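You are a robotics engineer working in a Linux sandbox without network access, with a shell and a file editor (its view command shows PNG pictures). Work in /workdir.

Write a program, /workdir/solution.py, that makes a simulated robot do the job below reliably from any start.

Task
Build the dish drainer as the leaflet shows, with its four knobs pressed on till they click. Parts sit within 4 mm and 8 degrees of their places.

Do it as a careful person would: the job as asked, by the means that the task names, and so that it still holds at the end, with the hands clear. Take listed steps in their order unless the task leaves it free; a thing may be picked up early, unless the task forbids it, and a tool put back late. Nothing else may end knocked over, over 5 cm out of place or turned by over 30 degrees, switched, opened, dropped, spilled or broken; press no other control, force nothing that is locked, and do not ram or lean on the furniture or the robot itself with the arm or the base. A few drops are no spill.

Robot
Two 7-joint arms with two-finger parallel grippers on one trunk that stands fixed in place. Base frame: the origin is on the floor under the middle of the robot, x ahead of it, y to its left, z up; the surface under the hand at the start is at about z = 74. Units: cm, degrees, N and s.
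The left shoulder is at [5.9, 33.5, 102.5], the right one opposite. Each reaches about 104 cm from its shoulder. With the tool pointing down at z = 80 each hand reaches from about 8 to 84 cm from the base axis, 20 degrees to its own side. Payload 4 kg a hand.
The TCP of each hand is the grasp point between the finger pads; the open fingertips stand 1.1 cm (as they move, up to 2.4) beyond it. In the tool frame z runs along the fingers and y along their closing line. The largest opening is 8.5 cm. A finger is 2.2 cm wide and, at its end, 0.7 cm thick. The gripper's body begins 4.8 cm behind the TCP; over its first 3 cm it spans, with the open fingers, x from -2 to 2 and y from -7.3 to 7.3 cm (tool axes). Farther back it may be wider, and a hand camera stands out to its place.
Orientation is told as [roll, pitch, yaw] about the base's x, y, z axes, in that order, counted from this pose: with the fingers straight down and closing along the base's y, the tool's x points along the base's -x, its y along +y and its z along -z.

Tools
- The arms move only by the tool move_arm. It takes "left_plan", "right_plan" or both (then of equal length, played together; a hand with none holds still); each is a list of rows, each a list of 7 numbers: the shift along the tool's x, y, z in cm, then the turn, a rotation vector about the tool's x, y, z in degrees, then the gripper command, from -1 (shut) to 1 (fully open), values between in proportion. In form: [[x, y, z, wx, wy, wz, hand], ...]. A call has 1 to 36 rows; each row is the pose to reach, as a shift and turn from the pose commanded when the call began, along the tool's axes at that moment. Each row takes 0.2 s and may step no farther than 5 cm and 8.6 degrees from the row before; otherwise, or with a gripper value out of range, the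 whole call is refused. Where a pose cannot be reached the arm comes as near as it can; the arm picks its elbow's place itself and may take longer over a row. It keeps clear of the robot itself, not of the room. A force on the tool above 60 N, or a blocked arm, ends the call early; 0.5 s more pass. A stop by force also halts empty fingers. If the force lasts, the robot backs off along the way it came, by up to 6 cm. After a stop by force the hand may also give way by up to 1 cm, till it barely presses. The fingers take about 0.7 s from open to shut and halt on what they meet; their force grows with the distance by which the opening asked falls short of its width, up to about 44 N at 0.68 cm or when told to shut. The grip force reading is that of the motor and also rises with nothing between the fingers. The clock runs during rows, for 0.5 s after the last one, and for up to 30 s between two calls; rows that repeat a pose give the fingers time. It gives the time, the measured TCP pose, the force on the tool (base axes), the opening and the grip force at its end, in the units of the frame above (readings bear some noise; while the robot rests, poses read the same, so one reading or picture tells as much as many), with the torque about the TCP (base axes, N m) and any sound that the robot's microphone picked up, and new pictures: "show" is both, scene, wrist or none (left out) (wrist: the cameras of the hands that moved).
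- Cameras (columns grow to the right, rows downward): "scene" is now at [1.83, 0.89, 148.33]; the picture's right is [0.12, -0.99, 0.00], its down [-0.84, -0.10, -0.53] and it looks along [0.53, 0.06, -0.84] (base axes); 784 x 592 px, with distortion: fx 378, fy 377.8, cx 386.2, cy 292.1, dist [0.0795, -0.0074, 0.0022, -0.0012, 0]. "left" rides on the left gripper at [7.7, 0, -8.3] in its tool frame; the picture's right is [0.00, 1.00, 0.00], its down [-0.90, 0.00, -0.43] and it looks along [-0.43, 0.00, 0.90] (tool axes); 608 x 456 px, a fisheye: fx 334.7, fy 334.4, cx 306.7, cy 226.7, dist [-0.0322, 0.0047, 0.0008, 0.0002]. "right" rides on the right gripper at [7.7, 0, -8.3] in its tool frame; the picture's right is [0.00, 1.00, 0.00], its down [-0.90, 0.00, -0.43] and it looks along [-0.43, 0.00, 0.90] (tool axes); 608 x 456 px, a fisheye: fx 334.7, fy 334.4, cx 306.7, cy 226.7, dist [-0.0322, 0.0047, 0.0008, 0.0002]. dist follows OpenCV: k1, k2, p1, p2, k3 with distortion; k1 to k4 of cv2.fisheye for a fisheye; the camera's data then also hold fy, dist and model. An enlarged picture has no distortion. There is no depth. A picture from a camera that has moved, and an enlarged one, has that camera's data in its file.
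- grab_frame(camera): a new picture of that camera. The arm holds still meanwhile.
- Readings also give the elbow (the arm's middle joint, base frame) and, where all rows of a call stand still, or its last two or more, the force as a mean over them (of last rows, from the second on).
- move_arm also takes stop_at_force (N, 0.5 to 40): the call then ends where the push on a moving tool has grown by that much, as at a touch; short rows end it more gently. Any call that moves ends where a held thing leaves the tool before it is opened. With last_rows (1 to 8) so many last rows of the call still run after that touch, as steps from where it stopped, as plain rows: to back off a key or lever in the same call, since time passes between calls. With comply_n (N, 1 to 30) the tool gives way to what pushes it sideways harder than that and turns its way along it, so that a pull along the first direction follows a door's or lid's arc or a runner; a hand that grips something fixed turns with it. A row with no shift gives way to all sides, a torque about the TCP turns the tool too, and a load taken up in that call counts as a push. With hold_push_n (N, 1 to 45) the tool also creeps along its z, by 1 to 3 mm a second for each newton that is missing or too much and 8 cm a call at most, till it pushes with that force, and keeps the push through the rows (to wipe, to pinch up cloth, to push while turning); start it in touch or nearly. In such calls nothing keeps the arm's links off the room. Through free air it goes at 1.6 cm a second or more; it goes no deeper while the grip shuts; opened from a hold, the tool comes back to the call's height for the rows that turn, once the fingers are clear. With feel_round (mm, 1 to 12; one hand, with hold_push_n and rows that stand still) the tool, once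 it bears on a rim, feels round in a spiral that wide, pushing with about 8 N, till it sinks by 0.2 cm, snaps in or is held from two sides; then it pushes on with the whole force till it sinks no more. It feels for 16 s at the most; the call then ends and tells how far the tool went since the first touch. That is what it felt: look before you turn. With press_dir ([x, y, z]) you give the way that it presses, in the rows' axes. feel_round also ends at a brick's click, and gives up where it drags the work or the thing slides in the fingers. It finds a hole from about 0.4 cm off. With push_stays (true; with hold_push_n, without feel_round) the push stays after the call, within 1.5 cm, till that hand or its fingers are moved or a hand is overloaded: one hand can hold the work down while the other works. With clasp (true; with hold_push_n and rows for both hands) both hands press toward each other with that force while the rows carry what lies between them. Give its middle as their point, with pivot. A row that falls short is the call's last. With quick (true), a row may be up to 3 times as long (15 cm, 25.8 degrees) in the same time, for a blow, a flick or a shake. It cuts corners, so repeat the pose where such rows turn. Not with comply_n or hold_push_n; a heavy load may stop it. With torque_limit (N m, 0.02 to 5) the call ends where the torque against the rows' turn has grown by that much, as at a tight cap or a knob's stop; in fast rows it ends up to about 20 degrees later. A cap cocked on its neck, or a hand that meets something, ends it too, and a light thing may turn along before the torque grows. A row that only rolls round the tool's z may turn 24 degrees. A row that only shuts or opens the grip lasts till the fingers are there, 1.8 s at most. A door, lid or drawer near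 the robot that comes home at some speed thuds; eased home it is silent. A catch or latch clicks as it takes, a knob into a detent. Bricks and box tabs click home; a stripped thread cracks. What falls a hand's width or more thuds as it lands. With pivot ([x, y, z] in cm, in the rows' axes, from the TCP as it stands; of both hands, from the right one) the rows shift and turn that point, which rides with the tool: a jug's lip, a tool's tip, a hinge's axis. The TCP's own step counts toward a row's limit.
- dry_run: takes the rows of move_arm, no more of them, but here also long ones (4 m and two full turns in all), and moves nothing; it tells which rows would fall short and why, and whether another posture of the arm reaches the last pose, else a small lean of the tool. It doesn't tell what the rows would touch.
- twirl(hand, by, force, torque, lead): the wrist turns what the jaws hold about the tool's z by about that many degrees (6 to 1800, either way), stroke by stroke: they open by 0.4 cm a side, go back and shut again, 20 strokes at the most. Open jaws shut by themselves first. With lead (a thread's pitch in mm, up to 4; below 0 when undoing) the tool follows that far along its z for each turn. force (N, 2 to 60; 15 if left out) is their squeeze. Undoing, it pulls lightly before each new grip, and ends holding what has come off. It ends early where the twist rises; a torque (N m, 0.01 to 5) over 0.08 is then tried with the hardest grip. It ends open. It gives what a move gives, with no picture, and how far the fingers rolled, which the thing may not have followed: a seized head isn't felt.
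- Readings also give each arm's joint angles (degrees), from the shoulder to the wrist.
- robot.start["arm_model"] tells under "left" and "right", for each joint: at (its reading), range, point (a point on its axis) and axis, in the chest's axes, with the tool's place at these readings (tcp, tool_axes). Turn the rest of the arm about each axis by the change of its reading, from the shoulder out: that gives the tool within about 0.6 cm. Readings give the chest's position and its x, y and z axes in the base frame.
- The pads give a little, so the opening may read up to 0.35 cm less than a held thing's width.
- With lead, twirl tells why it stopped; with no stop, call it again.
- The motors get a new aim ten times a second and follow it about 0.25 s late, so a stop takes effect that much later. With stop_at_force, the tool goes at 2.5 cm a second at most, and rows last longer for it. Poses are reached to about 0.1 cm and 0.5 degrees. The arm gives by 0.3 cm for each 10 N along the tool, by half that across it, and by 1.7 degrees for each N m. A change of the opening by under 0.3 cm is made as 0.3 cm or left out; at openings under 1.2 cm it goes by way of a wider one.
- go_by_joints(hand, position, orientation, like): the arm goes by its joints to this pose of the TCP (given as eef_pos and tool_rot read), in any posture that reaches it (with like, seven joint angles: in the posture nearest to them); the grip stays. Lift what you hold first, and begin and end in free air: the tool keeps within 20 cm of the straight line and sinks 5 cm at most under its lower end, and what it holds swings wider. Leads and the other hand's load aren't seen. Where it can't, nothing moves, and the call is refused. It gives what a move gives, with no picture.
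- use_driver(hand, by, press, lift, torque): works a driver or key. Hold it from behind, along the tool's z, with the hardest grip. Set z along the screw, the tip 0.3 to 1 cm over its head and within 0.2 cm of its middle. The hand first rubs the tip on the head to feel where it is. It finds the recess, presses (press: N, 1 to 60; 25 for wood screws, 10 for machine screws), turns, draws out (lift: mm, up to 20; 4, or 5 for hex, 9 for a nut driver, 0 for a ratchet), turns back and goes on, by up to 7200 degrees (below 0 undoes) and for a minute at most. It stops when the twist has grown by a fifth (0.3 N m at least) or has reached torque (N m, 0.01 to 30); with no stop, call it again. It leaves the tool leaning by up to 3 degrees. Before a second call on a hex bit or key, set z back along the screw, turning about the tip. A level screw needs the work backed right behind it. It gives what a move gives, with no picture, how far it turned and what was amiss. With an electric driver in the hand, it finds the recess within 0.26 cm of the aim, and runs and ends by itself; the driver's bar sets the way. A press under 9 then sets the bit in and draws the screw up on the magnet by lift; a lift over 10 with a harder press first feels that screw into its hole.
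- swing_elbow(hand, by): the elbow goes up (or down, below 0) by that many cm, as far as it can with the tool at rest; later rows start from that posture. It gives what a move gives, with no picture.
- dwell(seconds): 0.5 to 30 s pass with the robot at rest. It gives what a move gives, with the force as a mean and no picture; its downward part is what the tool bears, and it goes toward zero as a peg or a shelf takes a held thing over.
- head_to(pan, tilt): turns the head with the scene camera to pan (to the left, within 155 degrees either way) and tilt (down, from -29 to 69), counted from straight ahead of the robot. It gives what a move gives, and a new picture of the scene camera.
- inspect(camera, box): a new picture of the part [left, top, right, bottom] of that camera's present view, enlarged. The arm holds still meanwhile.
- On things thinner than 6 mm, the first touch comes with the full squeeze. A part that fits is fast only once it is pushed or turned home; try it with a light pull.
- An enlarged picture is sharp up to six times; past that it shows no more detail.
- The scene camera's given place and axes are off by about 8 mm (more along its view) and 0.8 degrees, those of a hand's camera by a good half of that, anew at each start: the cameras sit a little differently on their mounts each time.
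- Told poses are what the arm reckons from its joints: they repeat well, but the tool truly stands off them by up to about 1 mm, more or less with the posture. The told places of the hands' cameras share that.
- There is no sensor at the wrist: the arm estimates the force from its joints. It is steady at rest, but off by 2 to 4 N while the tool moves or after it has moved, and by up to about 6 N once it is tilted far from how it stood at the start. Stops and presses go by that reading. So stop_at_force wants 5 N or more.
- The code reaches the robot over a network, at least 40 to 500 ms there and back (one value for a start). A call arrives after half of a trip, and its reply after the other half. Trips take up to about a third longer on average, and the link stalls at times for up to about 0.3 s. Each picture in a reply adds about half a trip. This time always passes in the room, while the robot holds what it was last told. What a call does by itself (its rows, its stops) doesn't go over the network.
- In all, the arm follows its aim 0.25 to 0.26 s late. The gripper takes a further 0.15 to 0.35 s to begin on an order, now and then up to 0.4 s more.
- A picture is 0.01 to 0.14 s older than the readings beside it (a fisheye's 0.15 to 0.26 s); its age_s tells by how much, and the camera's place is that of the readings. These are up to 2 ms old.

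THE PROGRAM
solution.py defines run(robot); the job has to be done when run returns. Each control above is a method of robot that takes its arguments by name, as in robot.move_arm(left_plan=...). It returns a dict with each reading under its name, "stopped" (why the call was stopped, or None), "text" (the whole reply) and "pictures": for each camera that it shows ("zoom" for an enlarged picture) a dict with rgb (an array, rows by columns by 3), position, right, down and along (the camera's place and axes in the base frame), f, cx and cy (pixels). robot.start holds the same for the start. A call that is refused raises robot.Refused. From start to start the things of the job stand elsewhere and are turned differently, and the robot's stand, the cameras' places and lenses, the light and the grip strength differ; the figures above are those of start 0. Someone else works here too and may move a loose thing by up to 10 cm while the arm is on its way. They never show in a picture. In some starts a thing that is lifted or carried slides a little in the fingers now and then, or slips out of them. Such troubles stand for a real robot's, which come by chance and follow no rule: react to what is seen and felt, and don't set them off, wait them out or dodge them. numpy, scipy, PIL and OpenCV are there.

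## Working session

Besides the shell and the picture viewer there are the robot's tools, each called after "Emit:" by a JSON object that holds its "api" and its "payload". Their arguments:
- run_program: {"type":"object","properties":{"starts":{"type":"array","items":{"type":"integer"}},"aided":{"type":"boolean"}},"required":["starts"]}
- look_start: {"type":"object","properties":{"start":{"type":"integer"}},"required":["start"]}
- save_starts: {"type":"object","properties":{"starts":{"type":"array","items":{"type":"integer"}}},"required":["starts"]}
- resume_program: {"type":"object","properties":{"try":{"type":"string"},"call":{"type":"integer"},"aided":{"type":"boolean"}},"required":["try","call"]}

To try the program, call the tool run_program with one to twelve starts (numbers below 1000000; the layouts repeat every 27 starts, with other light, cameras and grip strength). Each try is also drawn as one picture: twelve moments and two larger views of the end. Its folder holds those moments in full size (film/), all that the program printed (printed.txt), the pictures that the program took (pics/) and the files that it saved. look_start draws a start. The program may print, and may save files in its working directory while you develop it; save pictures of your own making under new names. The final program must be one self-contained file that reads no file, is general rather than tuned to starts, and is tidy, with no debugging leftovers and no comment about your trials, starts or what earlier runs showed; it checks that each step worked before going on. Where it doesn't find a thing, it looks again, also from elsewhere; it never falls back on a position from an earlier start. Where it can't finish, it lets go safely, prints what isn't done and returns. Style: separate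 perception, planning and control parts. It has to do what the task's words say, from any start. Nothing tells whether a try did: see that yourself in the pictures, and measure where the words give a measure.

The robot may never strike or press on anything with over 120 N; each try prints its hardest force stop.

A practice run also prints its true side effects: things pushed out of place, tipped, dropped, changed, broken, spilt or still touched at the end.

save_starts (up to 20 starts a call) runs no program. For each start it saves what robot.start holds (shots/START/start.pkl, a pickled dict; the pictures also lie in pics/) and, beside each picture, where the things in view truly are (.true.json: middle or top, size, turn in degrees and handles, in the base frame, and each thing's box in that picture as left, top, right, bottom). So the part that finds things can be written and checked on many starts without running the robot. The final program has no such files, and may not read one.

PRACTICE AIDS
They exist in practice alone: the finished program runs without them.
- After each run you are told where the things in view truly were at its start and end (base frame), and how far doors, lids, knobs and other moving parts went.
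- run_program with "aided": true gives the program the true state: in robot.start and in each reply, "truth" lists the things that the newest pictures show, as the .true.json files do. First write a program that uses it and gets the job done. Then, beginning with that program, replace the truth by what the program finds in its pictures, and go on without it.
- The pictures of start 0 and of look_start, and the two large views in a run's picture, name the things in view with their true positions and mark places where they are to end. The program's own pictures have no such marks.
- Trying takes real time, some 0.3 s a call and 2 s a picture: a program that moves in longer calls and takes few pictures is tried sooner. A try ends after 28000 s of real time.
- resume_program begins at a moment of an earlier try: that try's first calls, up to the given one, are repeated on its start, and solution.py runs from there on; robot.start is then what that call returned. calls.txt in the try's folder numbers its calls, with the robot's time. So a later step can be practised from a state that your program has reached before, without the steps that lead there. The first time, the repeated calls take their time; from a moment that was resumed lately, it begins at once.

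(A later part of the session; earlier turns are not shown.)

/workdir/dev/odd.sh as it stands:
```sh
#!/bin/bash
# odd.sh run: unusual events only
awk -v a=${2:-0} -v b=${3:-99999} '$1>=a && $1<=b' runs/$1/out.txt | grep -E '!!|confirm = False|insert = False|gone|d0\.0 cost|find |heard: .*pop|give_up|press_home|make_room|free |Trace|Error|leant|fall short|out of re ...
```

```bash
cd /workdir; cat src/80_handling* src/90_job*; cat dev/hooks.py
```

```text
# ======================================================================================
# Control: handling the parts
# ======================================================================================

class Carry:
    """One hand takes a part and sets it down in a place."""
    TRIES = 4

    def __init__(self, leg, rig, lookout, planner):
        self.leg, self.rig, self.lookout, self.planner = leg, rig, lookout, planner
        self.scene, self.part, self.grip = rig.scene, leg.part, leg.grip
        self.arm, self.camera = rig.arms[leg.side], rig.cameras[leg.side]
        self.held = inverse(leg.grip.tool)  # the part's pose in the tool frame

    def run(self):
        part, leg = self.part, self.leg
        part.pose = leg.pick.pose
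        self.rig.park(but=self.arm)
        self.approach()
        origin = part.place or Place(part.shape, self.scene.table, inverse(self.scene.table.pose) @ part.pose)
        pick = dataclasses.replace(leg.pick, pose=part.pose)
        self.take()
        try:
            self.deliver(leg.place, leg.put)
        except Slipped:
            raise
        except Mishap:
            self.shun(leg.put, 6)
            self.give_up(origin, pick)
            part.examined = False
            raise

    def shun(self, hold, cost):
        self.planner.shunned.append((self.arm.side, hold.pose @ self.grip.tool, cost))

    def track(self):
        self.part.pose = self.arm.pose @ self.held

    def tool_for(self, pose):
        return pose @ inverse(self.held)

    def look_at_part(self, shifts, turns):
        """Measures the part from the hand, and gives up the carry if it is not where it was."""
        part, before = self.part, self.part.pose
        views = [self.camera.look(part.skin, 2), self.lookout.head.look(part.skin, 2)]
        views[0].doubt = 0.01
        if not self.lookout.confirm(part, views, shifts, turns) or part.shape.gap(part.pose, before) > 0.8:
            part.examined = False
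            raise Mishap(f"the {part.shape.name} is not where it was")

    def approach(self):
        """Brings the open fingers round the part."""
        arm, part = self.arm, self.part
        try:
            self.rig.travel(arm, self.tool_for(part.pose) @ shift(0, 0, -APPROACH), self.leg.pick.opening,
                            onward=self.leg.onward)
        except Mishap:
            self.shun(self.leg.pick, 6)
            raise
        self.look_at_part((0.25, 0.25, 0.04), (0.3, 0.3, 1.0))
        tool = self.tool_for(part.pose)
        try:
            arm.go(tool @ shift(0, 0, 1.5 - APPROACH))
            arm.go(tool, step=0.5, stop_at_force=10)
            if not arm.is_at(tool, 0.35):
                self.shun(self.leg.pick, 4)
                part.examined = False
                raise Mishap("the fingers met something on their way")
            if not part.place:
                self.look_at_part((0.15, 0.15, 0.04), 0.3)
        except Mishap:
            self.back_off()
            raise

    def back_off(self):
        self.arm.go(self.arm.pose @ shift(0, 0, -APPROACH))

    def withdraw(self):
        """Takes the hand away from a part that has slipped out of it."""
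        self.arm.set_fingers(self.leg.pick.opening)
        self.arm.go(self.arm.reach.leaned_into_reach(raised(self.arm.pose, 12)), step=2.0)

    def take(self):
        """Shuts the fingers on the part and lifts it out."""
        arm, part, pick = self.arm, self.part, self.leg.pick
        start = arm.pose
        arm.set_fingers(0)
        if -0.35 < arm.width - self.grip.width < 0.25:
            arm.held_width, part.place = arm.width, None
            self.held[[0, 2], 3] = (inverse(arm.pose) @ part.pose)[[0, 2], 3]
            lifted = arm.go(pick.lift(LIFT) @ start, step=0.5, stop_at_force=14)
            if lifted:
                return self.track()
            arm.go(start, step=0.5, stop_at_force=8)
        elif arm.width < 0.3:
            self.lookout.phantoms.append(Body(part.shape, part.pose))
        arm.set_fingers(pick.opening)
        self.back_off()
        self.shun(pick, 4)
        part.examined = False
        raise Mishap(f"the {part.shape.name} could not be taken")

    def measure_in_hand(self, place):
        """Measures how the part sits in the hand, and gives the poses of the holder and of the posts below."""
        arm, part = self.arm, self.part
        posts = [self.scene.occupant(pin) for pin in place.pins]
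        bodies = [part, place.holder, *posts] if place.depth else [part]
        pivot = frame(moved(part.pose, self.grip.anchor), arm.pose[:3, :3])
        guesses = [Guess(part.shape, part.pose, (0.2, 0.03, 0.35), 2.5 if part.shape is HOOP else (0.4, 2, 0.4), pivot)]
        guesses += [Guess(body.shape, body.pose, (0.12, 0.12, 0.04), (0, 0, 0.2)) for body in bodies[1:2]]
        guesses += [Guess(POST, post.pose, (0.1, 0.1, 0.04), (1, 1, 0)) for post in posts]
        points = np.vstack([part.skin, raised(place.pose, -2)[:3, 3]])
        views = [camera.look(points, 3) for camera in self.rig.cameras.values()]
        views[list(self.rig.cameras).index(arm.side)].doubt = 0.01
        sightings = measure(guesses, views, self.scene.solids(*bodies))
        if sightings[0].support < CONVINCING[part.shape]:
            guesses[0] = Guess(part.shape, part.pose, (0.6, 0.05, 0.6), (4 if part.shape is HOOP else 0.5, 10, 1), pivot)
            sightings = measure(guesses, views, self.scene.solids(*bodies))
        if sightings[0].support >= CONVINCING[part.shape] - 0.1:
            self.held = inverse(arm.pose) @ sightings[0].pose
            self.track()
        return [sighting.pose for sighting in sightings[1:]] or [place.holder.pose]

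    def deliver(self, place, hold):
        """Carries the part to a place, puts it in and lets go."""
        arm, spin = self.arm, inverse(place.pose) @ hold.pose
        hover = hold.lift(HOVER) @ hold.pose
        self.rig.travel(arm, self.tool_for(hover), part=self.part, onward=[self.tool_for(hold.pose)])
        for attempt in range(self.TRIES):
            self.track()
            holder, *posts = self.measure_in_hand(place)
            aside = frame(rotation(120 * attempt * Z) @ X * (0.12 if attempt > 1 else 0))
            if self.insert(place, aside @ holder @ place.offset @ spin, [aside @ post for post in posts]):
                return self.let_go(hold)
            arm.go(self.tool_for(hover), step=1.0)
        raise Mishap(f"the {self.part.shape.name} does not go in")

    def insert(self, place, seated, posts):
        """Lowers the part till it bears, feeling for the hole if need be, and tells whether it is home."""
        arm, shape = self.arm, self.part.shape

        def short():
            self.track()
            return self.part.middle[2] - moved(seated, shape.middle)[2]

        way = [self.tool_for(pose) for pose in way_in(shape, seated, place.depth, posts)]
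        arm.go(way[0], step=1.0)
        arm.go(*way[1:], step=0.25, stop_at_force=8)
        if short() > 0.65 * place.depth > 0 and shape is not RAIL:
            arm.press_down(10, feel_round=4)
        if shape is KNOB and posts and short() < 0.9:
            self.part.clicked = arm.snap_down(12, 30)
            return True
        if 0.3 < short() < 0.65 * place.depth:
            arm.press_down(12, comply_n=2)
        return short() < (0.35 if place.depth else 0.8)

    def let_go(self, hold):
        """Opens the fingers, backs off and checks where the part has come to stand."""
        self.track()
        part = self.part
        self.arm.set_fingers(hold.opening)
        self.back_off()
        views = [self.camera.look(part.skin, 2), self.lookout.head.look(part.skin, 2)]
        part.examined = self.lookout.confirm(part, views, 0.2, 1.5)
        rested = None if part.place else come_to_rest(part.shape, part.pose, self.scene)
        part.pose = part.pose if rested is None else rested

    def give_up(self, origin, pick):
        """Takes the part back to where it came from, or else lowers it till it bears and lets it go."""
        self.track()
        try:
            self.deliver(origin, pick)
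        except Slipped:
            raise
        except Mishap:
            self.arm.go(raised(self.arm.pose, self.scene.level - self.part.skin[:, 2].min()), step=0.5, stop_at_force=8)
            self.let_go(pick)


def press_home(knob, rig, planner):
    """Presses a knob that sits on its pin down with the shut fingers."""
    top = moved(knob.pose, KNOB_HEIGHT * Z) + (fingertip_reach(0) + 1.5) * Z
    tools = np.array([tool_pose(top, 0 * X, heading) for heading in range(0, 360, 15)])
    choices = [(cost, side, tool) for side in rig.arms for cost, tool in zip(planner.effort(side, tools), tools)
               if np.isfinite(cost) and has_room(rig.scene.obstacles(), [tool], 0)]
    if not choices:
        raise Stuck("no hand reaches a knob from above")
    _, side, tool = min(choices, key=lambda choice: choice[0])
    arm = rig.arms[side]
    rig.park(but=arm)
    rig.travel(arm, raised(tool, 2), 0)
    arm.go(tool)
    arm.go(raised(tool, -2.2), step=0.25, stop_at_force=8)
    snapped = arm.snap_down(20, 38)
    top_height = arm.pose[2, 3] - fingertip_reach(0)
    arm.go(raised(tool, 4))
    knob.clicked = snapped or abs(top_height - moved(knob.place.pose, KNOB_HEIGHT * Z)[2]) < 0.35
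    knob.examined = knob.clicked
# ======================================================================================
# Control: the job
# ======================================================================================

class Job:
    """Follows the leaflet step by step, and puts right what goes wrong on the way."""
    TABLE_HEIGHT = 74.0  # roughly; it is measured with the board
    MOST_ACTIONS = 110

    def __init__(self, robot):
        self.scene = Scene(self.TABLE_HEIGHT)
        self.rig = Rig(robot, self.scene)
        self.lookout = Lookout(self.rig, self.scene)
        self.planner = Planner(self.scene, {side: arm.reach for side, arm in self.rig.arms.items()})
        self.lost_near = {}    # for a shape, where a part of it was last known to be
        self.trapped = None    # the part for which others are being moved away
        self.cleared = set()   # the steps before which the knobs have been given room

    def survey(self):
        self.rig.open_the_view()
        self.lookout.calibrate_cameras()
        self.lookout.take_stock()

    def build(self):
        for _ in range(self.MOST_ACTIONS):
            with contextlib.suppress(Mishap):
                if self.advance():
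                    return
        raise Stuck("too much has gone wrong")

    def advance(self):
        """Does the next thing that is due, and tells whether the drainer is finished."""
        scene = self.scene
        self.rig.empty_hands()
        if self.rig.link.heard("pop"):
            return self.distrust_knobs()
        unfinished = scene.unfinished()
        doubtful = [part for part in scene.parts if part.place in scene.seats and not part.examined]
        if doubtful:
            return self.examine(doubtful[0])
        if not unfinished:
            self.lookout.review()
            return not (scene.unfinished() or "pop" in self.rig.link.sounds) and all(p.examined for p in scene.parts)
        self.lookout.follow_cups()
        self.lookout.follow_board()
        if self.trapped in scene.parts:
            return self.free(self.trapped)
        shape = scene.due
        seats = [seat for seat in unfinished if seat.shape is shape]
        parts = [part for part in scene.of_shape(shape) if part.place not in scene.seats]
        if any(map(scene.occupant, seats)):
            return press_home(next(filter(None, map(scene.occupant, seats))), self.rig, self.planner)
        if scene.missing(shape):
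            return self.lookout.find(shape, self.lost_near.get(shape))
        if not all(part.examined for part in parts):
            return self.examine(next(part for part in parts if not part.examined))
        for stray in scene.strays():
            if stray.shape is not shape:
                return self.free(stray)
            parts = [stray]
        if shape in (POST, RAIL) and shape not in self.cleared:
            return self.free_knobs(shape)
        leg = self.planner.next_leg(parts, seats)
        return self.carry(leg) if leg else self.free(min(parts, key=lambda part: bool(part.place)))

    def distrust_knobs(self):
        """A catch has let go, so each knob has to be pressed again."""
        for knob in self.scene.of_shape(KNOB):
            knob.clicked = False
        self.lookout.review()

    def examine(self, part):
        self.lost_near[part.shape] = part.middle
        self.lookout.examine(part)

    def carry(self, leg):
        """Carries out a leg, once its part has been seen from near by."""
        part = leg.part
        if not part.examined:
            return self.examine(part)
        carry = Carry(leg, self.rig, self.lookout, self.planner)
        try:
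            carry.run()
        except Slipped:
            carry.track()
            self.scene.parts.remove(part)
            self.lost_near[part.shape] = moved(fallen(part.shape, part.pose, self.scene.solids()), part.shape.middle)
            carry.withdraw()
            self.lookout.review(part.middle)

    def free_knobs(self, shape):
        """Moves a knob away that the drainer's frame would put out of reach."""
        board = self.scene.board
        for knob in self.scene.of_shape(KNOB):
            if board.solids.distance(knob.skin, 9).min() < 6:
                if not knob.examined:
                    return self.examine(knob)
                leg = self.planner.hemmed_in(knob) and self.planner.aside(knob, board.skin, 8)
                if leg:
                    return self.carry(leg)
        self.cleared.add(shape)

    def free(self, part):
        """Takes a trapped part out to a free place, or else one of the parts that are in the way."""
        self.trapped = part
        leg = self.planner.aside(part, part.skin, 3)
        if leg:
            self.carry(leg)
            self.trapped = None if part.shape.gap(part.pose, leg.pick.pose) > 2 else part
            return
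        legs = (self.planner.aside(blocker, part.skin, 8) for blocker in self.planner.blockers(part))
        leg = next(filter(None, legs), None)
        if leg is None:
            raise Stuck(f"a {part.shape.name} lies where no hand can take it")
        self.carry(leg)

    def finish(self, trouble):
        """Leaves the hands empty and clear, and tells what is not done."""
        for step in (self.rig.empty_hands, self.rig.park):
            with contextlib.suppress(Mishap):
                step()
        undone = collections.Counter(seat.shape.name for seat in self.scene.unfinished())
        if trouble:
            listed = ", ".join(f"{count} x {name}" for name, count in undone.items()) or "the whole drainer"
            print(f"Stopped because {trouble}. Not done: {listed}.")
        else:
            print("The drainer is built, and its four knobs have clicked.")


def run(robot):
    job, trouble = Job(robot), None
    try:
        job.survey()
        job.build()
    except (Stuck, Mishap) as error:
        trouble = error
    job.finish(trouble)
# ---- DEV ONLY: logging, truth comparison, state dumps, injected drops
import pickle,time,builtins,os,traceback,json
CFG=dict(save_views=True,drops=None,state=None,stop_after=None)
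#CFG
np.set_printoptions(precision=2,suppress=True,linewidth=200)
def log(*a):
    with open('out.txt','a') as f: builtins.print(f'{TAP.n:4d} {time.time()-TAP.t0:5.0f}',' '*TAP.depth,*a,file=f)
SHAPES={s.name:s for s in (TABLE,BOARD,HOOP_TRAY,POST_TRAY,LEAFLET,HOOP,CUP,POST,RAIL,KNOB)}
class Pk(pickle.Pickler):
    def persistent_id(s,o):
        if isinstance(o,Shape): return ('shape',o.name)
        if isinstance(o,Tap): return ('tap',)
        if isinstance(o,type) and globals().get(o.__name__) is o: return ('cls',o.__name__)
class Upk(pickle.Unpickler):
    def persistent_load(s,p): return SHAPES[p[1]] if p[0]=='shape' else TAP if p[0]=='tap' else globals()[p[1]]
class Tap:
    def __init__(s,robot): s.r=robot; s.start=robot.start; s.Refused=robot.Refused; s.n=0; s.t0=time.time(); s.depth=0; s.truth=[]; s.pic=None; s.drop=None; s.dropped=set(); s.rng=np.random.default_rng([CFG.get('seed',0),int(abs(robot.start['left_eef_pos'][0])*1000)])
    def __getattr__(s,name):
        f=getattr(s.r,name)
        def g(**kw):
            r=f(**kw); s.n+=1
            if r.get('truth'): s.truth=r['truth']
            if name=='inspect': s.pic=r['pictures']['zoom']
            ex=[l[:170] for l in r['text'].split('\n') if not l.startswith(('left_','right_','time','chest','head','truth','hardest','stops so','left joints','right joints'))]
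            if 'leant' in r['text']: builtins.print('LEANT',s.n)
            if name=='inspect' and r.get('heard'): log('inspect heard',r['heard'])
            if CFG.get('fakepop') and 'snap' in str(r.get('heard')):
                CFG['fakepop']-=1
                if not CFG['fakepop']: r['heard']='snap, pop'
            if name!='inspect' and ('leant' in r['text'] or r.get('stopped') or 'short' in r['text'] or r.get('heard') or 'hold_push_n' in kw):
                sd='left' if 'left_plan' in kw else 'right'; log('  >',name,{k:v for k,v in kw.items() if 'plan' not in k and k!='press_dir'},r.get(sd+'_eef_pos'),r.get(sd+'_wrist_force'),ex)
            return r
        return g
NAMES={'hoop':'plate hoop','cup':'cutlery cup','post':'corner post','rail':'side rail','knob':'post knob','board':'drip board'}
def sp(shape,pose):
    m=moved(pose,shape.middle); s=f"{shape.name} {m} tilt {angle(pose[:3,2],Z):.1f}"
    T=[t for t in TAP.truth if t['name']==NAMES.get(shape.name)]
    if T:
        t=min(T,key=lambda t:np.linalg.norm(m-t['centre'])); s+=f" [err {m-t['centre']} t{t['tilt']}]"
    return s
def fmt(o):
    if isinstance(o,Body): return sp(o.shape,o.pose)+(' placed' if getattr(o,'place',None) else '')
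    if isinstance(o,Sighting): return f"S({o.pose[:3,3]} up {o.pose[2,:3]} sup {o.support:.2f} ev {o.evidence:.0f} seen {o.seen:.1f})"
    if isinstance(o,Leg): return f"Leg({fmt(o.part)} {o.side} grip {GRIPS[o.part.shape].index(o.grip) if o.grip in GRIPS[o.part.shape] else 'M%.1f'%o.grip.cost} tilt {angle((o.pick.pose@o.grip.tool)[:3,2],-Z):.0f}/{angle((o.put.pose@o.grip.tool)[:3,2],-Z):.0f} -> {o.put.pose[:3,3]} d{o.place.depth} cost {o.cost:.1f})"
    if isinstance(o,Shape): return o.name
    if isinstance(o,(list,tuple)) and o and isinstance(o[0],Sighting): return ' '.join(map(fmt,o[:3]))
    if isinstance(o,(bool,np.bool_,float,str)) or (isinstance(o,np.ndarray) and o.size==3): return str(o)
    return ''
def trace(owner,name,before=True,after=None):
    f=getattr(owner,name) if owner else globals()[name]
    def g(*a,**k):
        if before: log(name,*filter(None,map(fmt,a)))
        TAP.depth+=1
        try: r=f(*a,**k)
        except Exception as e:
            TAP.depth-=1
            if not getattr(e,'logged',0): log(name,'!!',type(e).__name__,e); e.logged=1
            raise
        TAP.depth-=1
        t=after(r,*a) if after else fmt(r)
        if t: log(name,'=',t)
        return r
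    setattr(owner,name,g) if owner else globals().__setitem__(name,g)
def dump(name,o):
    os.makedirs('d',exist_ok=True)
    with open(f'd/{name}.pkl','wb') as f: Pk(f).dump(o)
_look=Camera.look
def look(s,points,margin):
    v=_look(s,points,margin); v.n=TAP.n; v.cam=s.name
    if CFG['save_views']:
        os.makedirs('d',exist_ok=True); cv2.imwrite(f'd/v{TAP.n}.jpg',TAP.pic['rgb'][...,::-1],[1,95])
        dump(f'v{TAP.n}',dict(pic={k:x for k,x in TAP.pic.items() if k!='rgb'},pose=v.pose,S=v.robot_solids,white=s.white,cam=s.name,truth=TAP.truth,parts=[(p.shape,p.pose) for p in JOB.scene.parts]))
    return v
Camera.look=look
_measure=measure; LAST=[]
def measure(g,v,s):
    r=_measure(g,v,s); LAST[:]=[(q,x) for q,x in zip(g,r)]; return r
def last(): return ' | '.join(f"{q.shape.name} {q.value*q.spread} sup {x.support:.2f} seen {x.seen:.1f}" for q,x in LAST)
for o,n in ((Lookout,'find'),(Lookout,'sight'),(Lookout,'review'),(Job,'carry'),(Carry,'give_up'),(None,'press_home'),(Job,'free')): trace(o,n)
trace(None,'locate',False,lambda r,*a:f"{a[0].name} {len(a[1])} views {[v.n for v in a[2]]} {fmt(r)}")
trace(Lookout,'examine',True,lambda r,s,p:fmt(p) if p in s.scene.parts else 'gone')
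trace(Lookout,'confirm',False,lambda r,s,p,*a:f"{r} {fmt(p)} {last()}")
trace(Carry,'measure_in_hand',False,lambda r,s,p:f"{fmt(s.part)} {last()}")
trace(Carry,'insert',False,lambda r,s,p,seated,posts:f"{r} off {s.part.middle-moved(seated,s.part.shape.middle)} click {s.part.clicked}")
trace(Carry,'take',False,lambda r,s:f"width {s.arm.width}")
trace(None,'find_swing',False,lambda r,*a:f'from {a[1].round()} to {r and r[1][-1].round()} stages {r and len(r[1])}')
trace(Job,'advance',False,lambda r,*a:'')
trace(Lookout,'take_stock',False,lambda r,s:'\n   '.join(fmt(b) for b in [s.scene.board,s.scene.leaflet,*s.scene.trays,*s.scene.of_shape(CUP),*s.scene.of_shape(KNOB)] if b)+f' bare {len(s.scene.bare_spots)}')
_move=Arm.move
def move(s,poses,opening=None,ask_first=False,**k):
    poses=list(poses); d=TAP.drop
    if d and s.held_width and ask_first:
        TAP.drop=None; i=min(int(d*len(poses)),len(poses)-1)
        if not _move(s,poses[:i+1],opening,ask_first,**k): return False
        w=s.held_width; s.held_width=None; _move(s,[s.pose]*2,w+1.5); _move(s,[s.pose]*3,0); log('!! DROP at',s.pose[:3,3],f'{d:.2f}'); raise Slipped('injected')
    return _move(s,poses,opening,ask_first,**k)
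Arm.move=move
_crun=Carry.run
def crun(s):
    sh=s.part.shape.name; TAP.drop=None
    if CFG['drops'] and sh not in TAP.dropped and TAP.rng.random()<CFG['drops'].get(sh,0): TAP.drop=TAP.rng.uniform(.05,1.0)
    d=TAP.drop
    try: _crun(s)
    finally:
        if d and not TAP.drop: TAP.dropped.add(sh)
Carry.run=crun
_adv=Job.advance
def advance(s):
    fm,ef=s.lookout.first_map,s.planner.efforts; s.lookout.first_map=None; s.planner.efforts={}; dump(f's{TAP.n}',s); s.lookout.first_map=fm; s.planner.efforts=ef
    if not os.path.exists('d/map.pkl'): dump('map',fm)
    if CFG['stop_after'] and CFG['stop_after'](s): raise Stuck('dev stop')
    return _adv(s)
Job.advance=advance
_init=Job.__init__
def init(s,robot):
    global JOB; JOB=s
    if not CFG['state']: return _init(s,robot)
    run_,n=CFG['state']; s.__dict__=Upk(open(f'/workdir/runs/{run_}/d/s{n}.pkl','rb')).load().__dict__; TAP.n=n
    s.lookout.first_map=Upk(open(f'/workdir/runs/{run_}/d/map.pkl','rb')).load(); Job.survey=lambda s:None
Job.__init__=init
_run=run
def run(robot):
    global TAP; TAP=Tap(robot)
    try: _run(TAP)
    except Exception: log(traceback.format_exc()); builtins.print('CRASH',traceback.format_exc()[-300:])
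    log('END')
    builtins.print('calls',TAP.n,'secs',round(time.time()-TAP.t0))
```

```bash
cd /workdir; cat src/55_grips*
```

```text
# ======================================================================================
# Planning: grips, stops on the way, viewpoints
# ======================================================================================

@dataclass(eq=False)
class Grip:
    """A way to hold a part."""
    tool: np.ndarray    # the tool's pose in the part's frame
    anchor: np.ndarray  # the point of the part between the pads
    width: float
    spare: float        # how much wider the fingers open
    cost: float
    firm: bool          # good for putting the part into its seat


def grip(anchor, closing, lean, bite, width, spare, cost=0.0, firm=True, roll=np.eye(3)):
    """Fingers that lean about their closing line and end by the bite beyond the anchor."""
    along, closing = roll @ rotation(lean * closing) @ -Z, roll @ closing
    tool = frame(anchor + (bite - fingertip_reach(width)) * along,
                 np.array([np.cross(closing, along), closing, along]).T)
    return Grip(tool, np.array(anchor, float), width, spare, cost, firm)


def both_leans(table):
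    return [(sign * lean, *rest) for lean, *rest in table for sign in {1, -1 if lean else 1}]


def shallow_bite(radius, lean):
    """The deepest bite that leaves a finger's corner above the surface on which a rod lies."""
    return (radius - 0.08 - 1.1 * abs(np.cos(np.radians(lean)))) / abs(np.sin(np.radians(lean)))


def hoop_grips():
    grips = [grip((0, 0, HOOP_BAR), Y, lean, bite, 1.0, 1.4, abs(roll) / 45 + (bite < 0.9), abs(roll) < 60,
                  rotation(roll * X))
             for roll in (0, 25, -25, 50, -50, 70, -70, 90, -90, 115, -115) for lean in (0, 15, -15, 30, -30)
             for bite in ([0.95, 0.42] if lean == 0 else [0.95])]
    grips += [grip((HOOP_SPAN, 0, 3.6), side * X, lean, bite, 1.0, 1.6, 1.5 + (bite < 0.9), roll=rotation(roll * Z))
              for lean in (45, -45, 60, -60, 90, -90, 120, -120) for side in (1, -1)
              for roll in (0, 30, -30, 60, -60, 90)
              for bite in ([0.9, shallow_bite(0.5, lean)] if roll == 0 else [0.9])]
    return [g for g in grips if has_room(HOOP.solids, [g.tool], g.width + g.spare)]


def cup_grips():
    table = [(0, 7.0, 1.6), (15, 6.6, 1.4), (30, 6.3, 1.3), (45, 5.3, 1.2), (60, 5.0, 1.2), (90, 4.2, 1.2),
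             (135, 3.2, 1.2)]
    return [grip(height * Z, Y, lean, bite, 5.6, 1.9, firm=abs(lean) <= 45) for lean, height, bite in both_leans(table)]


def post_grips():
    table = [(0, 6.6, 1.2), (15, 6.5, 1.2), (30, 6.2, 1.1), (45, 5.6, 1.0), (60, 5.0, 1.0), (90, 4.2, 1.0),
             (135, 2.6, 1.0)]
    table += [(lean, 4.4, shallow_bite(0.8, lean)) for lean in (45, 60, 90, 120, 135)]
    return [grip(height * Z, Y, lean, bite, 1.6, 1.9, cost=float(bite < 0.9))
            for lean, height, bite in both_leans(table)]


def rail_grips():
    table = [(0, 1.0), (0, 0.4), (15, 0.8), (15, 0.15), (30, 0.6)]
    grips = [grip((x, 0, 0.5), Y, lean, bite, 2.4, 1.5, abs(x) / 8 + (bite < 0.5))
             for lean, bite in both_leans(table) for x in (0, 3, -3, 6, -6, 11, -11)]
    return grips + [grip((x, 0, 0.5), Y, 0, 1.0, 1.0, 1.6, 2.0, False, rotation(roll * X))
                    for roll in (90, -90) for x in (0, 5, -5)]


def knob_grips():
    table = [(0, 0.55), (15, 0.45), (35, 0.2), (45, 0.05), (60, 0.5), (75, 0.7), (90, 0.9), (105, 0.7),
             (120, 0.5), (135, 0.05), (145, 0.2), (165, 0.45)]
    grips = [grip(0.9 * Z, Y, lean, bite, 2.2, 1.8, (bite < 0.4) + (bite < 0.1) + 1.5 * (lean != 0), abs(lean) <= 15)
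             for lean, bite in both_leans(table) + [(180, 0.55)]]
    grips += [grip(0.9 * Z, Y, lean, -0.35, 2.2, 1.8, 5.0, False) for lean in (0, 180)]
    grips += [grip(height * Z, Y, lean, 0.6, 2.2, 1.8, 3.0, False) for lean in (90, -90) for height in (0, 1.8)]
    return grips + [grip(0.9 * Z, Y, 0, bite, 1.8, 1.8, cost, False, rotation(roll * X)) for roll in (90, -90)
                    for bite, cost in ((0.6, 2.0), (0.15, 3.0), (-0.25, 4.0), (-0.58, 7.0))]


@functools.lru_cache(None)
def makeshift_grips(shape):
    """Grips anywhere on a part and with any corner of the pads, only good for getting it out of a tight spot."""
    level, across = np.eye(3), rotation(90 * Y)
    if shape is HOOP:
        rods = [((x, 0, HOOP_BAR), level) for x in (0, 2.2)] + [((4.15, 0, 6.9), rotation(45 * Y))]
        rods += [((HOOP_SPAN, 0, z), across) for z in (0.2, 1.2, 2.4, 3.6, 4.8)]
        sites = [(anchor, 1.0, axes @ rotation(roll * X)) for anchor, axes in rods for roll in range(0, 360, 15)]
    elif shape is RAIL:
        sites = [((x, 0, 0.5), width, rotation(roll * X)) for x in np.linspace(-14.7, 14.7, 11)
                 for roll, width in ((0, 2.4), (90, 1.0), (-90, 1.0))]
    else:
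        sites = {POST: [(z * Z, 1.6, across) for z in np.linspace(-0.2, 7.8, 8)] + [(9.6 * Z, 1.0, across)],
                 CUP: [(z * Z, 5.6, across) for z in (1.0, 4.2, 7.5)] + [((0, 2.65, 7.6), 0.3, level)],
                 KNOB: [(0.9 * Z, 2.2, across), (0.9 * Z, 1.8, rotation(90 * X))]}[shape]
    leans = range(0, 360, 15) if shape is KNOB else (0, 15, -15, 30, -30, 45, -45, 70, -70)
    grips = []
    for (anchor, width, axes), lean, bite, aside in itertools.product(
            sites, leans, (0.7, 0.35, 0.1, -0.25), (0, 0.7, -0.7) if shape is KNOB else (0,)):
        if bite > 0 or (shape is not HOOP and abs(lean) >= 30):
            grips.append(grip(anchor, Y, lean, bite, width, 1.6, 5 - 6 * bite + 2 * abs(aside), False, axes))
            grips[-1].tool = grips[-1].tool @ shift(aside, 0, 0)
    return grips


GRIPS = {HOOP: hoop_grips(), CUP: cup_grips(), POST: post_grips(), RAIL: rail_grips(), KNOB: knob_grips()}
APPROACH = 7.0  # from how far the fingers come straight at a part
LIFT = 2.5      # how far a part is lifted straight out
HOVER = 1.2     # how far a part is held over what it goes into
# How a part may be let go over a flat place: on it, a little above it, or tipped so that it falls flat.
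RELEASES = [lambda pose: pose, lambda pose: raised(pose, 1.0), lambda pose: raised(pose, 1.0) @ turn(X, 50)]


def equivalents(shape, pose):
    """The poses in which a part looks and fits the same as in this one."""
    if shape is RAIL and pose[2, 2] < -0.5:
        pose = pose @ shift(0, 0, RAIL_THICKNESS) @ turn(X, 180)
    if shape in ROUND and abs(pose[2, 2]) < 0.999:
        pose = pose @ turn(Z, np.degrees(np.arctan2(pose[2, 1], pose[2, 0])))
    return np.array([pose @ turn(Z, spin) for spin in range(0, 360, 15 if shape in ROUND else 180)])


def flat_places(part, scene):
    """Free places on the table and the trays where a part can be stood or laid down, the roomiest first."""
    shape, solids = part.shape, scene.obstacles(part)
    poses = [laid_down(shape, Z, 0, 0 * Z, 0)] if shape in GREEN_SHAPES else []
    poses += [laid_down(shape, {HOOP: Y, RAIL: Z}.get(shape, X), yaw, 0 * Z, 0) for yaw in range(0, 360, 45)]
    prints = [np.unique(np.round(moved(pose, shape.skin) * (1, 1, 0)), axis=0) for pose in poses]
    grid = [(x, y, 0) for x in range(-13, 14, 2) for y in range(-10, 11, 2)]
    points = np.vstack([moved(tray.pose, grid) for tray in scene.trays] + [scene.bare_spots[:, :3]])
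    points[:, 2] = scene.floor(points)
    around = points[:, None] + np.vstack([r * ring(1, 1) for r in (2, 4, 6)])
    roominess = [np.sum((scene.floor(near) == near[0, 2]) & (solids.distance(near + 0.6 * Z, 1) > 0.5))
                 for near in around]
    rolling = 3.0 if shape in ROUND else 0.5
    spots, places = [], []
    for point in points[np.argsort(roominess)[::-1]]:
        deck = scene.decks[scene.deck_under(point)[0]]
        if deck is scene.board or any(np.linalg.norm(point - spot) < 5.5 for spot in spots):
            continue
        free = [pose for pose, footprint in zip(poses, prints)
                if (scene.floor(point + footprint) == point[2]).all()
                and (deck is not scene.table or scene.is_bare(point + footprint, rolling))
                and min(solids.distance(point + footprint + z * Z, 1).min() for z in (0.9, 2.4)) > 0.8]
        spots += [point] * bool(free)
        places += [Place(shape, deck, inverse(deck.pose) @ frame(point) @ pose) for pose in free]
    return places


@dataclass
class Hold:
    """A hand on a part: where the part is, how wide the fingers open, and which way the part can leave."""
    pose: np.ndarray
    opening: float
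    way_out: np.ndarray
    depth: float
    cost: float
    blockers: list

    def lift(self, clearance):
        """The shift that takes the part out of what holds it, and so much farther."""
        return frame(self.way_out * (self.depth + clearance))


@dataclass
class Leg:
    """One carry: a part is taken and set down."""
    part: Part
    place: Place
    side: str
    grip: Grip
    pick: Hold
    put: Hold
    onward: list  # roughly the tool's path from where the fingers come at the part
    cost: float   # of the whole route that begins with this leg


def check_hold(part, pose, place, grip, scene, movable):
    """Whether there is room to bring the hand to a part at this pose and to take the part away."""
    tool = pose @ grip.tool
    depth = place.depth if place else 0.0
    free = [other for other in scene.parts if other is not part and not (depth and other.place)]
    ways = [Z] if depth else [Z, -tool[:3, 2]]
    spares = [grip.spare, grip.spare / 2] + [0.5] * (not place and not grip.firm)

    def fit_without(others):
        solids, over = scene.obstacles(part, *others), sum((p.solids for p in free if p not in others), Solids())
        holds = []
        for way, spare in itertools.product(ways, spares):
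            lifts = [frame(way * (depth + rise)) for rise in (HOVER, 3.5)]
            if (has_room(solids, [tool @ shift(0, 0, -back) for back in (0, 2, 4, APPROACH)], grip.width + spare)
                    and has_room(solids, [tool] + [lift @ tool for lift in lifts], grip.width)):
                caught = any(over.distance(moved(lift @ pose, part.shape.skin)).min() < -0.2
                             for lift in [frame(0.4 * way)] + lifts)
                cost = 0.6 * spares.index(spare) ** 2 + 0.6 * (way[2] < 1) + 10 * len(others)
                if not caught:
                    return Hold(pose, grip.width + spare, way, depth, cost, others)
                if not place:
                    holds.append(Hold(pose, grip.width + spare, way, depth, cost + 15, others))
        return holds[0] if holds else None

    hold = fit_without([])
    if hold or not movable or not fit_without(movable):
        return hold
    blockers = list(movable)
    for other in movable:
        if fit_without([p for p in blockers if p is not other]):
            blockers.remove(other)
    return fit_without(blockers)


def rehearse(reach, grip, pick, put, solids):
    """A path on which the arm can do a whole carry, or None."""
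    take, leave, back = pick.pose @ grip.tool, put.pose @ grip.tool, shift(0, 0, -APPROACH)
    lifted, hover = pick.lift(LIFT) @ take, put.lift(HOVER) @ leave
    for long_way in (False, True):
        path = (through(take @ back, take, lifted)
                + crossing(reach, lifted, hover, max(lifted[2, 3], hover[2, 3]) + 6, 0, long_way)
                + through(hover, leave, leave @ back))
        if next(reach.starts_for(take @ back, path, solids), None) is not None:
            return path
    return None


class Planner:
    """Chooses arms, grips and stops on the way that bring a part to a place."""
    LEG_COST, MOST_LEGS, STEEPEST = 4.0, 4, 64.0

    def __init__(self, scene, reaches):
        self.scene, self.reaches = scene, reaches
        self.shunned = []  # (side, tool pose, cost) where things went wrong
        self.efforts = {}

    def effort(self, side, tools):
        """The cost of holding the tool at each of these poses."""
        tilts = angle(tools[..., :3, 2], -Z)
        costs = np.where(tilts < self.STEEPEST, 1.5 * (tilts / 45) ** 2, np.inf)
        costs[np.isfinite(costs)] += self.reaches[side].strain(tools[np.isfinite(costs)])
        return costs

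    def hold_costs(self, grips, poses):
        """For each arm and grip, the cost of holding a part at each of its equivalent poses."""
        tools = poses @ np.array([g.tool for g in grips])[:, None]
        key = tuple(grips), poses[0].tobytes()
        if key not in self.efforts:
            self.efforts[key] = np.array([self.effort(side, tools) + [[g.cost / 2] for g in grips]
                                          for side in self.reaches], np.float32)
        costs = self.efforts[key].copy()
        for side, tool, cost in self.shunned:
            if np.linalg.norm(tool[:3, 3] - poses[0, :3, 3]) < 15:
                alike = ((tools[..., :3, :3] * tool[:3, :3]).sum((-1, -2)) > 2.9)
                alike &= np.linalg.norm(tools[..., :3, 3] - tool[:3, 3], axis=-1) < 2
                costs[list(self.reaches).index(side), alike] += cost
        return costs.reshape(-1, len(poses))

    def _route(self, costs, tolls, goals):
        """The cheapest way from node 0 to a goal, as its cost and (node, hold) for each pick and put."""
        arrived = np.where(np.arange(len(costs)) == 0, 0.0, np.inf)
        best, layers = (np.inf, []), []
        for _ in range(self.MOST_LEGS):
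            taking = arrived[:, None] + costs
            putting = taking.min(0) + costs + self.LEG_COST + tolls[:, None]
            arrived = putting.min(1)
            layers.append((taking.argmin(0), putting.argmin(1)))
            node = goals[np.argmin(arrived[goals])]
            if arrived[node] < best[0]:
                best = (arrived[node], [])
                for sources, holds in reversed(layers):
                    best[1][:0] = [(sources[holds[node]], holds[node]), (node, holds[node])]
                    node = best[1][0][0]
        return best

    def first_leg(self, part, goals, stops=(), movable=(), grips=None):
        """The first carry of the cheapest route of a part to one of the goals, or None."""
        shape, grips, places = part.shape, grips or GRIPS[part.shape], [part.place, *stops, *goals]
        poses = np.array([equivalents(shape, pose) for pose in [part.pose] + [place.pose for place in places[1:]]])
        costs = np.array([self.hold_costs(grips, spins) for spins in poses])
        holds = list(itertools.product(self.reaches, grips))
        seats = [node for node, place in enumerate(places) if node and place in self.scene.seats]
        costs[np.ix_(seats, [not g.firm for _, g in holds])] = np.inf
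        tolls = 0.02 * sum(np.linalg.norm(poses[:, 0, :2, 3] - poses[end, 0, :2, 3], axis=1) for end in (0, -1))
        cheapest, checked, paths, solids = costs.min(-1), {}, {}, self.scene.obstacles(part)
        while True:
            cost, route = self._route(cheapest, tolls, np.arange(len(places) - len(goals), len(places)))
            route = [(node, hold, np.argmin(costs[node, hold])) for node, hold in route]
            if not route:
                return None
            end = next((end for end in route if end not in checked), None)
            pair = next((pair for pair in zip(route[::2], route[1::2]) if paths.get(pair) is None), None)
            if end:
                node, hold, spin = end
                checked[end] = check_hold(part, poses[node, spin], places[node], holds[hold][1], self.scene, movable)
                costs[end] += checked[end].cost if checked[end] else np.inf
            elif pair:
                side, chosen = holds[pair[0][1]]
                paths[pair] = rehearse(self.reaches[side], chosen, checked[pair[0]], checked[pair[1]], solids)
                end = max(pair, key=lambda end: costs[end])
                costs[end] += 0 if paths[pair] else np.inf
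            else:
                return Leg(part, places[route[1][0]], *holds[route[0][1]], checked[route[0]], checked[route[1]],
                           paths[tuple(route[:2])], cost)
            cheapest[end[:2]] = costs[end[:2]].min()

    def stops(self, part):
        holders = [place for place in self.scene.free_places(part.shape) if not place.pins]
        return holders + flat_places(part, self.scene)

    def aside(self, part, away_from, distance, movable=()):
        """The carry that takes a part, with any grip, to a free place well away from some points; or None."""
        scene = self.scene
        places = [place for place in self.stops(part) if (place not in scene.seats or part.shape is scene.due)
                  and np.linalg.norm((away_from - place.pose[:3, 3])[:, :2], axis=1).min() > distance]
        leg = places and self.first_leg(part, places, movable=movable)
        if leg or not places:
            return leg or None
        grips, flat = self.makeshifts(part, movable), [place for place in places if not place.depth]
        for release in RELEASES[:None if part.shape is RAIL else 2] if grips and flat else ():
            places = [dataclasses.replace(place, offset=release(place.offset)) for place in flat]
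            leg = leg or self.first_leg(part, places, movable=movable, grips=grips)
        return leg or None

    def makeshifts(self, part, movable, count=12):
        """The best few makeshift grips for which there is room at a part as it lies."""
        grips, poses = makeshift_grips(part.shape), equivalents(part.shape, part.pose)
        costs = self.hold_costs(grips, poses).reshape(len(self.reaches), len(grips), -1).min(0)
        solids, found = self.scene.obstacles(part, *movable).near(part.middle, part.shape.radius + 5), []
        for i, spin in sorted(np.argwhere(np.isfinite(costs)), key=lambda at: costs[tuple(at)]):
            chosen = grips[i]
            tips = moved(poses[spin] @ chosen.tool, fingertips(chosen.width + 0.5))
            if (chosen not in found and solids.distance(tips).min() > 0
                    and check_hold(part, poses[spin], part.place, chosen, self.scene, movable)):
                found.append(chosen)
                if len(found) == count:
                    break
        return found

    def hemmed_in(self, part):
        """Whether the hands could not take this part once the drainer's frame stands."""
        later = copy.copy(self.scene)
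        later.parts = later.of_shape(KNOB) + [Part(s.shape, s.pose, s) for s in later.seats if s.shape is not KNOB]
        return Planner(later, self.reaches).aside(part, part.skin, 0) is None

    def blockers(self, part):
        """The fewest parts that have to give way before this one can be taken."""
        movable = [other for other in self.scene.parts if other is not part and not self.scene.is_fast(other)
                   and np.linalg.norm(other.middle - part.middle) < 30]
        leg = self.aside(part, part.skin, 0, movable)
        return leg.pick.blockers if leg else []

    def next_leg(self, parts, seats):
        """The next carry toward filling one of these seats, the hardest to reach first; or None."""
        def hardness(seat):
            tools = equivalents(seat.shape, seat.pose) @ GRIPS[seat.shape][0].tool
            return min(9.0, self.effort(nearest, tools).min()) + 0.01 * seat.pose[0, 3] + 0.02 * np.linalg.norm(
                seat.pose[:3, 3] - middle)

        def cheapest(legs):
            return min((leg for leg in legs if leg), key=lambda leg: leg.cost + 2 * bool(leg.part.place), default=None)

        middle = np.mean([part.middle for part in parts], axis=0)
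        nearest = min(self.reaches, key=lambda side: np.linalg.norm(self.reaches[side].shoulder - middle))
        for seat in sorted(seats, key=hardness, reverse=True):
            leg = cheapest(self.first_leg(part, [seat]) for part in parts)
            if not leg or leg.cost > 2.5 * self.LEG_COST:
                leg = cheapest(self.first_leg(part, [seat], [s for s in self.stops(part) if s is not seat])
                               for part in parts)
            if leg:
                return leg
        return None


def viewpoints(reach, mount, point, distance):
    """Tool poses within reach from which the hand's camera sees a point from this far, with their strains."""
    tilts = [0 * X] + [tilt * way for tilt in (22, 44) for way in ring(1, 1)[::2]]
    poses = np.array([tool_pose((0, 0, 0), tilt, heading) for tilt in tilts for heading in range(0, 360, 30)])
    cameras = poses @ mount
    poses[:, :3, 3] = point - distance * cameras[:, :3, :3] @ unit([0, -0.2, 1]) - cameras[:, :3, 3]
    return [(pose, strain) for pose, strain in zip(poses, reach.strain(poses)) if strain < 1.5]


def tip_of(post):
    return moved(post, POST_LENGTH * Z)


def way_in(shape, seated, depth, posts):
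    """The poses through which a part goes down into its place, over the pins of these posts as they lean."""
    if shape is KNOB and posts:
        over = frame(tip_of(posts[0]), seated[:3, :3])
        return [raised(over, 0.5), raised(over, -0.4), raised(seated, -0.3)]
    if not posts:
        return [raised(seated, depth + 0.5), raised(seated, -0.4)]
    near, far = sorted((tip_of(post) for post in posts), key=lambda tip: tip @ seated[:3, 0])

    def spanning(hole_over, near_height, far_height):
        along = unit(far + far_height * Z - near - near_height * Z)
        middle = (near + near_height * Z + RAIL_HOLE * along, far + far_height * Z - RAIL_HOLE * along)[hole_over]
        return frame(middle, rotation(swing(seated[:3, 0], along)) @ seated[:3, :3])

    return [spanning(0, 0.5, 1.4), spanning(0, -0.55, 0.35), spanning(1, -0.55, 0.35), spanning(1, -0.7, -0.6),
            raised(seated, 0.7), raised(seated, -0.4)]
```

```bash
cd /workdir; for s in 115 125 132; do echo "== $s"; dev/odd.sh 020_start$s | tail -32; done
```

```text
== 115
 215 480 !! DROP at [53.89 12.03 95.05] 0.54
 264 610 carry Leg(cup [66.39 11.87 76.79] tilt 90.0 [err [-0.01 -0.13 -0.01] t90] left grip 10 tilt 0/0 -> [59.38 35.57 77.97] d0.0 cost 13.1)
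 597 1374 !! DROP at [ 56.13 -11.09 88.32] 0.77
 610 1403 find knob [ 56.1 -11.14 76.19]
 658 1531 press_home knob [60.88 22.81 85.31] [err [ 1.58 27.51 0.01] t0] placed
 669 1555 press_home knob [59.29 -4.74 85.31] [err [-0.01 -0.04 0.01] t0] placed
 684 1581 press_home knob [42.51 23.88 85.31] [err [ 6.91 13.68 10.41] t0] placed
 733 1670 confirm = False hoop [51.03 11.76 79.64] [err [ 0.03 0.46 -0.06] t8] placed hoop [-0.01 -0. 0.09 -0.15 -0.51 -0.26] sup 0.40 seen 1.7
 744 1826 free hoop [50.97 11.29 79.55] tilt 8.3 [err [-0.03 -0.01 -0.15] t8]
 750 1910 > move_arm {} [50.97, 10.58, 90.14] [1.1, 1.0, -4.4] ['right hand out of reach, approached as far as the arm can: row 5 (row 5: joint 7 at its end (1 is at the 
 751 1913 > move_arm {'stop_at_force': 10} [50.93, 10.46, 90.05] [1.1, 1.8, -2.1] ['right hand out of reach, approached as far as the arm can: row 1 (row 1: joint 6, 7 at
 752 1913 > move_arm {} [50.67, 10.71, 91.09] [0.9, -0.9, -2.0] ['right hand out of reach, approached as far as the arm can: row 1 (row 1: joint 6, 7 at its end (1 is at 
 752 1913 carry !! Mishap the fingers met something on their way
 753 1946 > dry_run {} None None ['right hand would fall short: row 3 (row 3: joint 7 at its end (1 is at the shoulder); short by 1.2 cm and 2.0 degrees; another posture 
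 768 2076 free hoop [50.97 11.29 79.55] tilt 8.3 [err [-0.03 -0.01 -0.15] t8]
 776 2141 carry !! Mishap the fingers met something on their way
 793 2177 free hoop [50.97 11.29 79.55] tilt 8.3 [err [-0.13 -0.41 -0.15] t0]
 819 2264 free hoop [50.97 11.29 79.55] tilt 8.3 [err [-0.13 -0.41 -0.15] t0]
 823 2274 carry !! Mishap the hoop is not where it was
 827 2281 free hoop [50.47 12.22 79.56] tilt 7.9 [err [-0.63 0.52 -0.14] t0]
 835 2301 free hoop [51.01 11.75 79.64] [err [-0.09 0.05 -0.06] t0] placed
 848 2326 !! DROP at [50.24 13.54 96.49] 0.15
 861 2353 find hoop [50.27 13.57 87.41]
 897 2692 free hoop [58.56 29.8 74.18] tilt 94.0 [err [ 6.96 8.4 -5.52] t0]
 897 2699 free !! Stuck a hoop lies where no hand can take it
== 125
 127 267 !! DROP at [56.26 18.4 89.34] 0.55
 138 289 find hoop [56.2 18.39 81.64]
 266 586 !! DROP at [64.29 -1.15 94.71] 0.72
 302 708 give_up
 313 728 carry !! Mishap there is no free way for the hand
 401 942 !! DROP at [63.67 7.73 93.72] 0.62
 411 957 confirm = False hoop [60.18 2.42 79.65] [err [ 0.08 -0.48 -0.05] t8] placed hoop [-0.19 -0.01 0.1 0.27 0.4 0.59] sup 0.36 seen 1.8
 411 971 confirm = False hoop [60. 8.82 79.65] [err [-0. -0.48 -0.05] t8] placed hoop [ 0.01 -0.04 0.14 0.21 0.55 -0.2 ] sup 0.37 seen 2.2
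 428 1280 free hoop [59.9 9.32 79.65] tilt 8.4 [err [-0.1 0.02 -0.05] t8]
 428 1397 free !! Stuck a hoop lies where no hand can take it
== 132
 280 577 !! DROP at [52.27 3.76 94.96] 0.76
 290 602 confirm = False hoop [54.85 7.57 79.63] [err [ 0.05 -0.53 -0.07] t8] placed hoop [-0.03 -0.09 0.09 -1.35 -0.44 0.72] sup 0.28 seen 2.0
 299 745 examine = gone
 301 750 find hoop [54.85 7.57 79.63]
 361 1604 insert = False off [0.6 1.04 1.43] click False
 368 1666 insert = False off [-0.3 0.09 1.44] click False
 375 1719 insert = False off [-0.26 -0.3 1.41] click False
 382 1768 insert = False off [-0.53 -0.65 1.47] click False
 383 1770 give_up
 394 1788 carry !! Mishap the hoop does not go in
 403 1871 examine = gone
 405 1875 find hoop [54.73 7.85 79.74]
 450 2300 free cup [56.13 4.88 78.26] tilt 82.9 [err [ 1.83 0.18 -2.14] t16]
 481 2403 free cup [56.13 4.88 78.26] tilt 82.9 [err [ 1.83 0.18 -2.14] t16]
 481 2414 carry Leg(cup [56.13 4.88 78.26] tilt 82.9 [err [ 1.83 0.18 -2.14] t16] right grip M0.8 tilt 22/15 -> [39.5 1.75 76.76] d0.0 cost 22.0)
 492 2444 free cup [54.38 4.58 80.32] tilt 15.9 [err [ 0.08 -0.12 -0.08] t16]
 492 2449 carry Leg(cup [54.38 4.58 80.32] tilt 15.9 [err [ 0.08 -0.12 -0.08] t16] left grip 0 tilt 16/0 -> [ 47.94 -18.42 75.21] d0.0 cost 4.8)
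 687 2758 !! DROP at [ 55.04 -31.84 83.78] 0.10
 697 2774 confirm = False knob [ 57.03 -36.33 75.12] tilt 88.6 [err [ 17.93 -18.93 -0.98] t0] knob [-0.03 -0.02 -0. 0.04 0.04 0.06] sup 0.39 seen 1.0
 700 2779 find rail [ 55. -31.85 76.63]
 831 3037 !! DROP at [50.59 4.45 88.5 ] 0.58
 842 3050 confirm = False hoop [54.5 10.73 79.61] [err [-0.1 -0.57 -0.09] t8] placed hoop [-0.17 -0.03 0.29 -0.42 -0.05 0.42] sup 0.34 seen 1.3
 867 3138 take !! Mishap the hoop could not be taken
 878 3199 examine = gone
 882 3204 find hoop [54.95 11.2 80.35]
 931 3443 confirm = False hoop [68.11 13.48 81.58] tilt 55.8 [err [13.61 -0.42 1.88] t0] hoop [ 0.16 -0.05 -0. 0.08 -0.03 -0.03] sup 0.35 seen 1.5
 932 3444 carry !! Mishap the hoop is not where it was
 945 3511 examine = gone
 949 3517 find hoop [68.11 13.48 81.58]
 988 3712 take !! Mishap the hoop could not be taken
1005 3742 free hoop [65.54 18.23 77.98] tilt 172.9 [err [11.14 1.03 -1.72] t0]
1005 3757 free !! Stuck a hoop lies where no hand can take it
```

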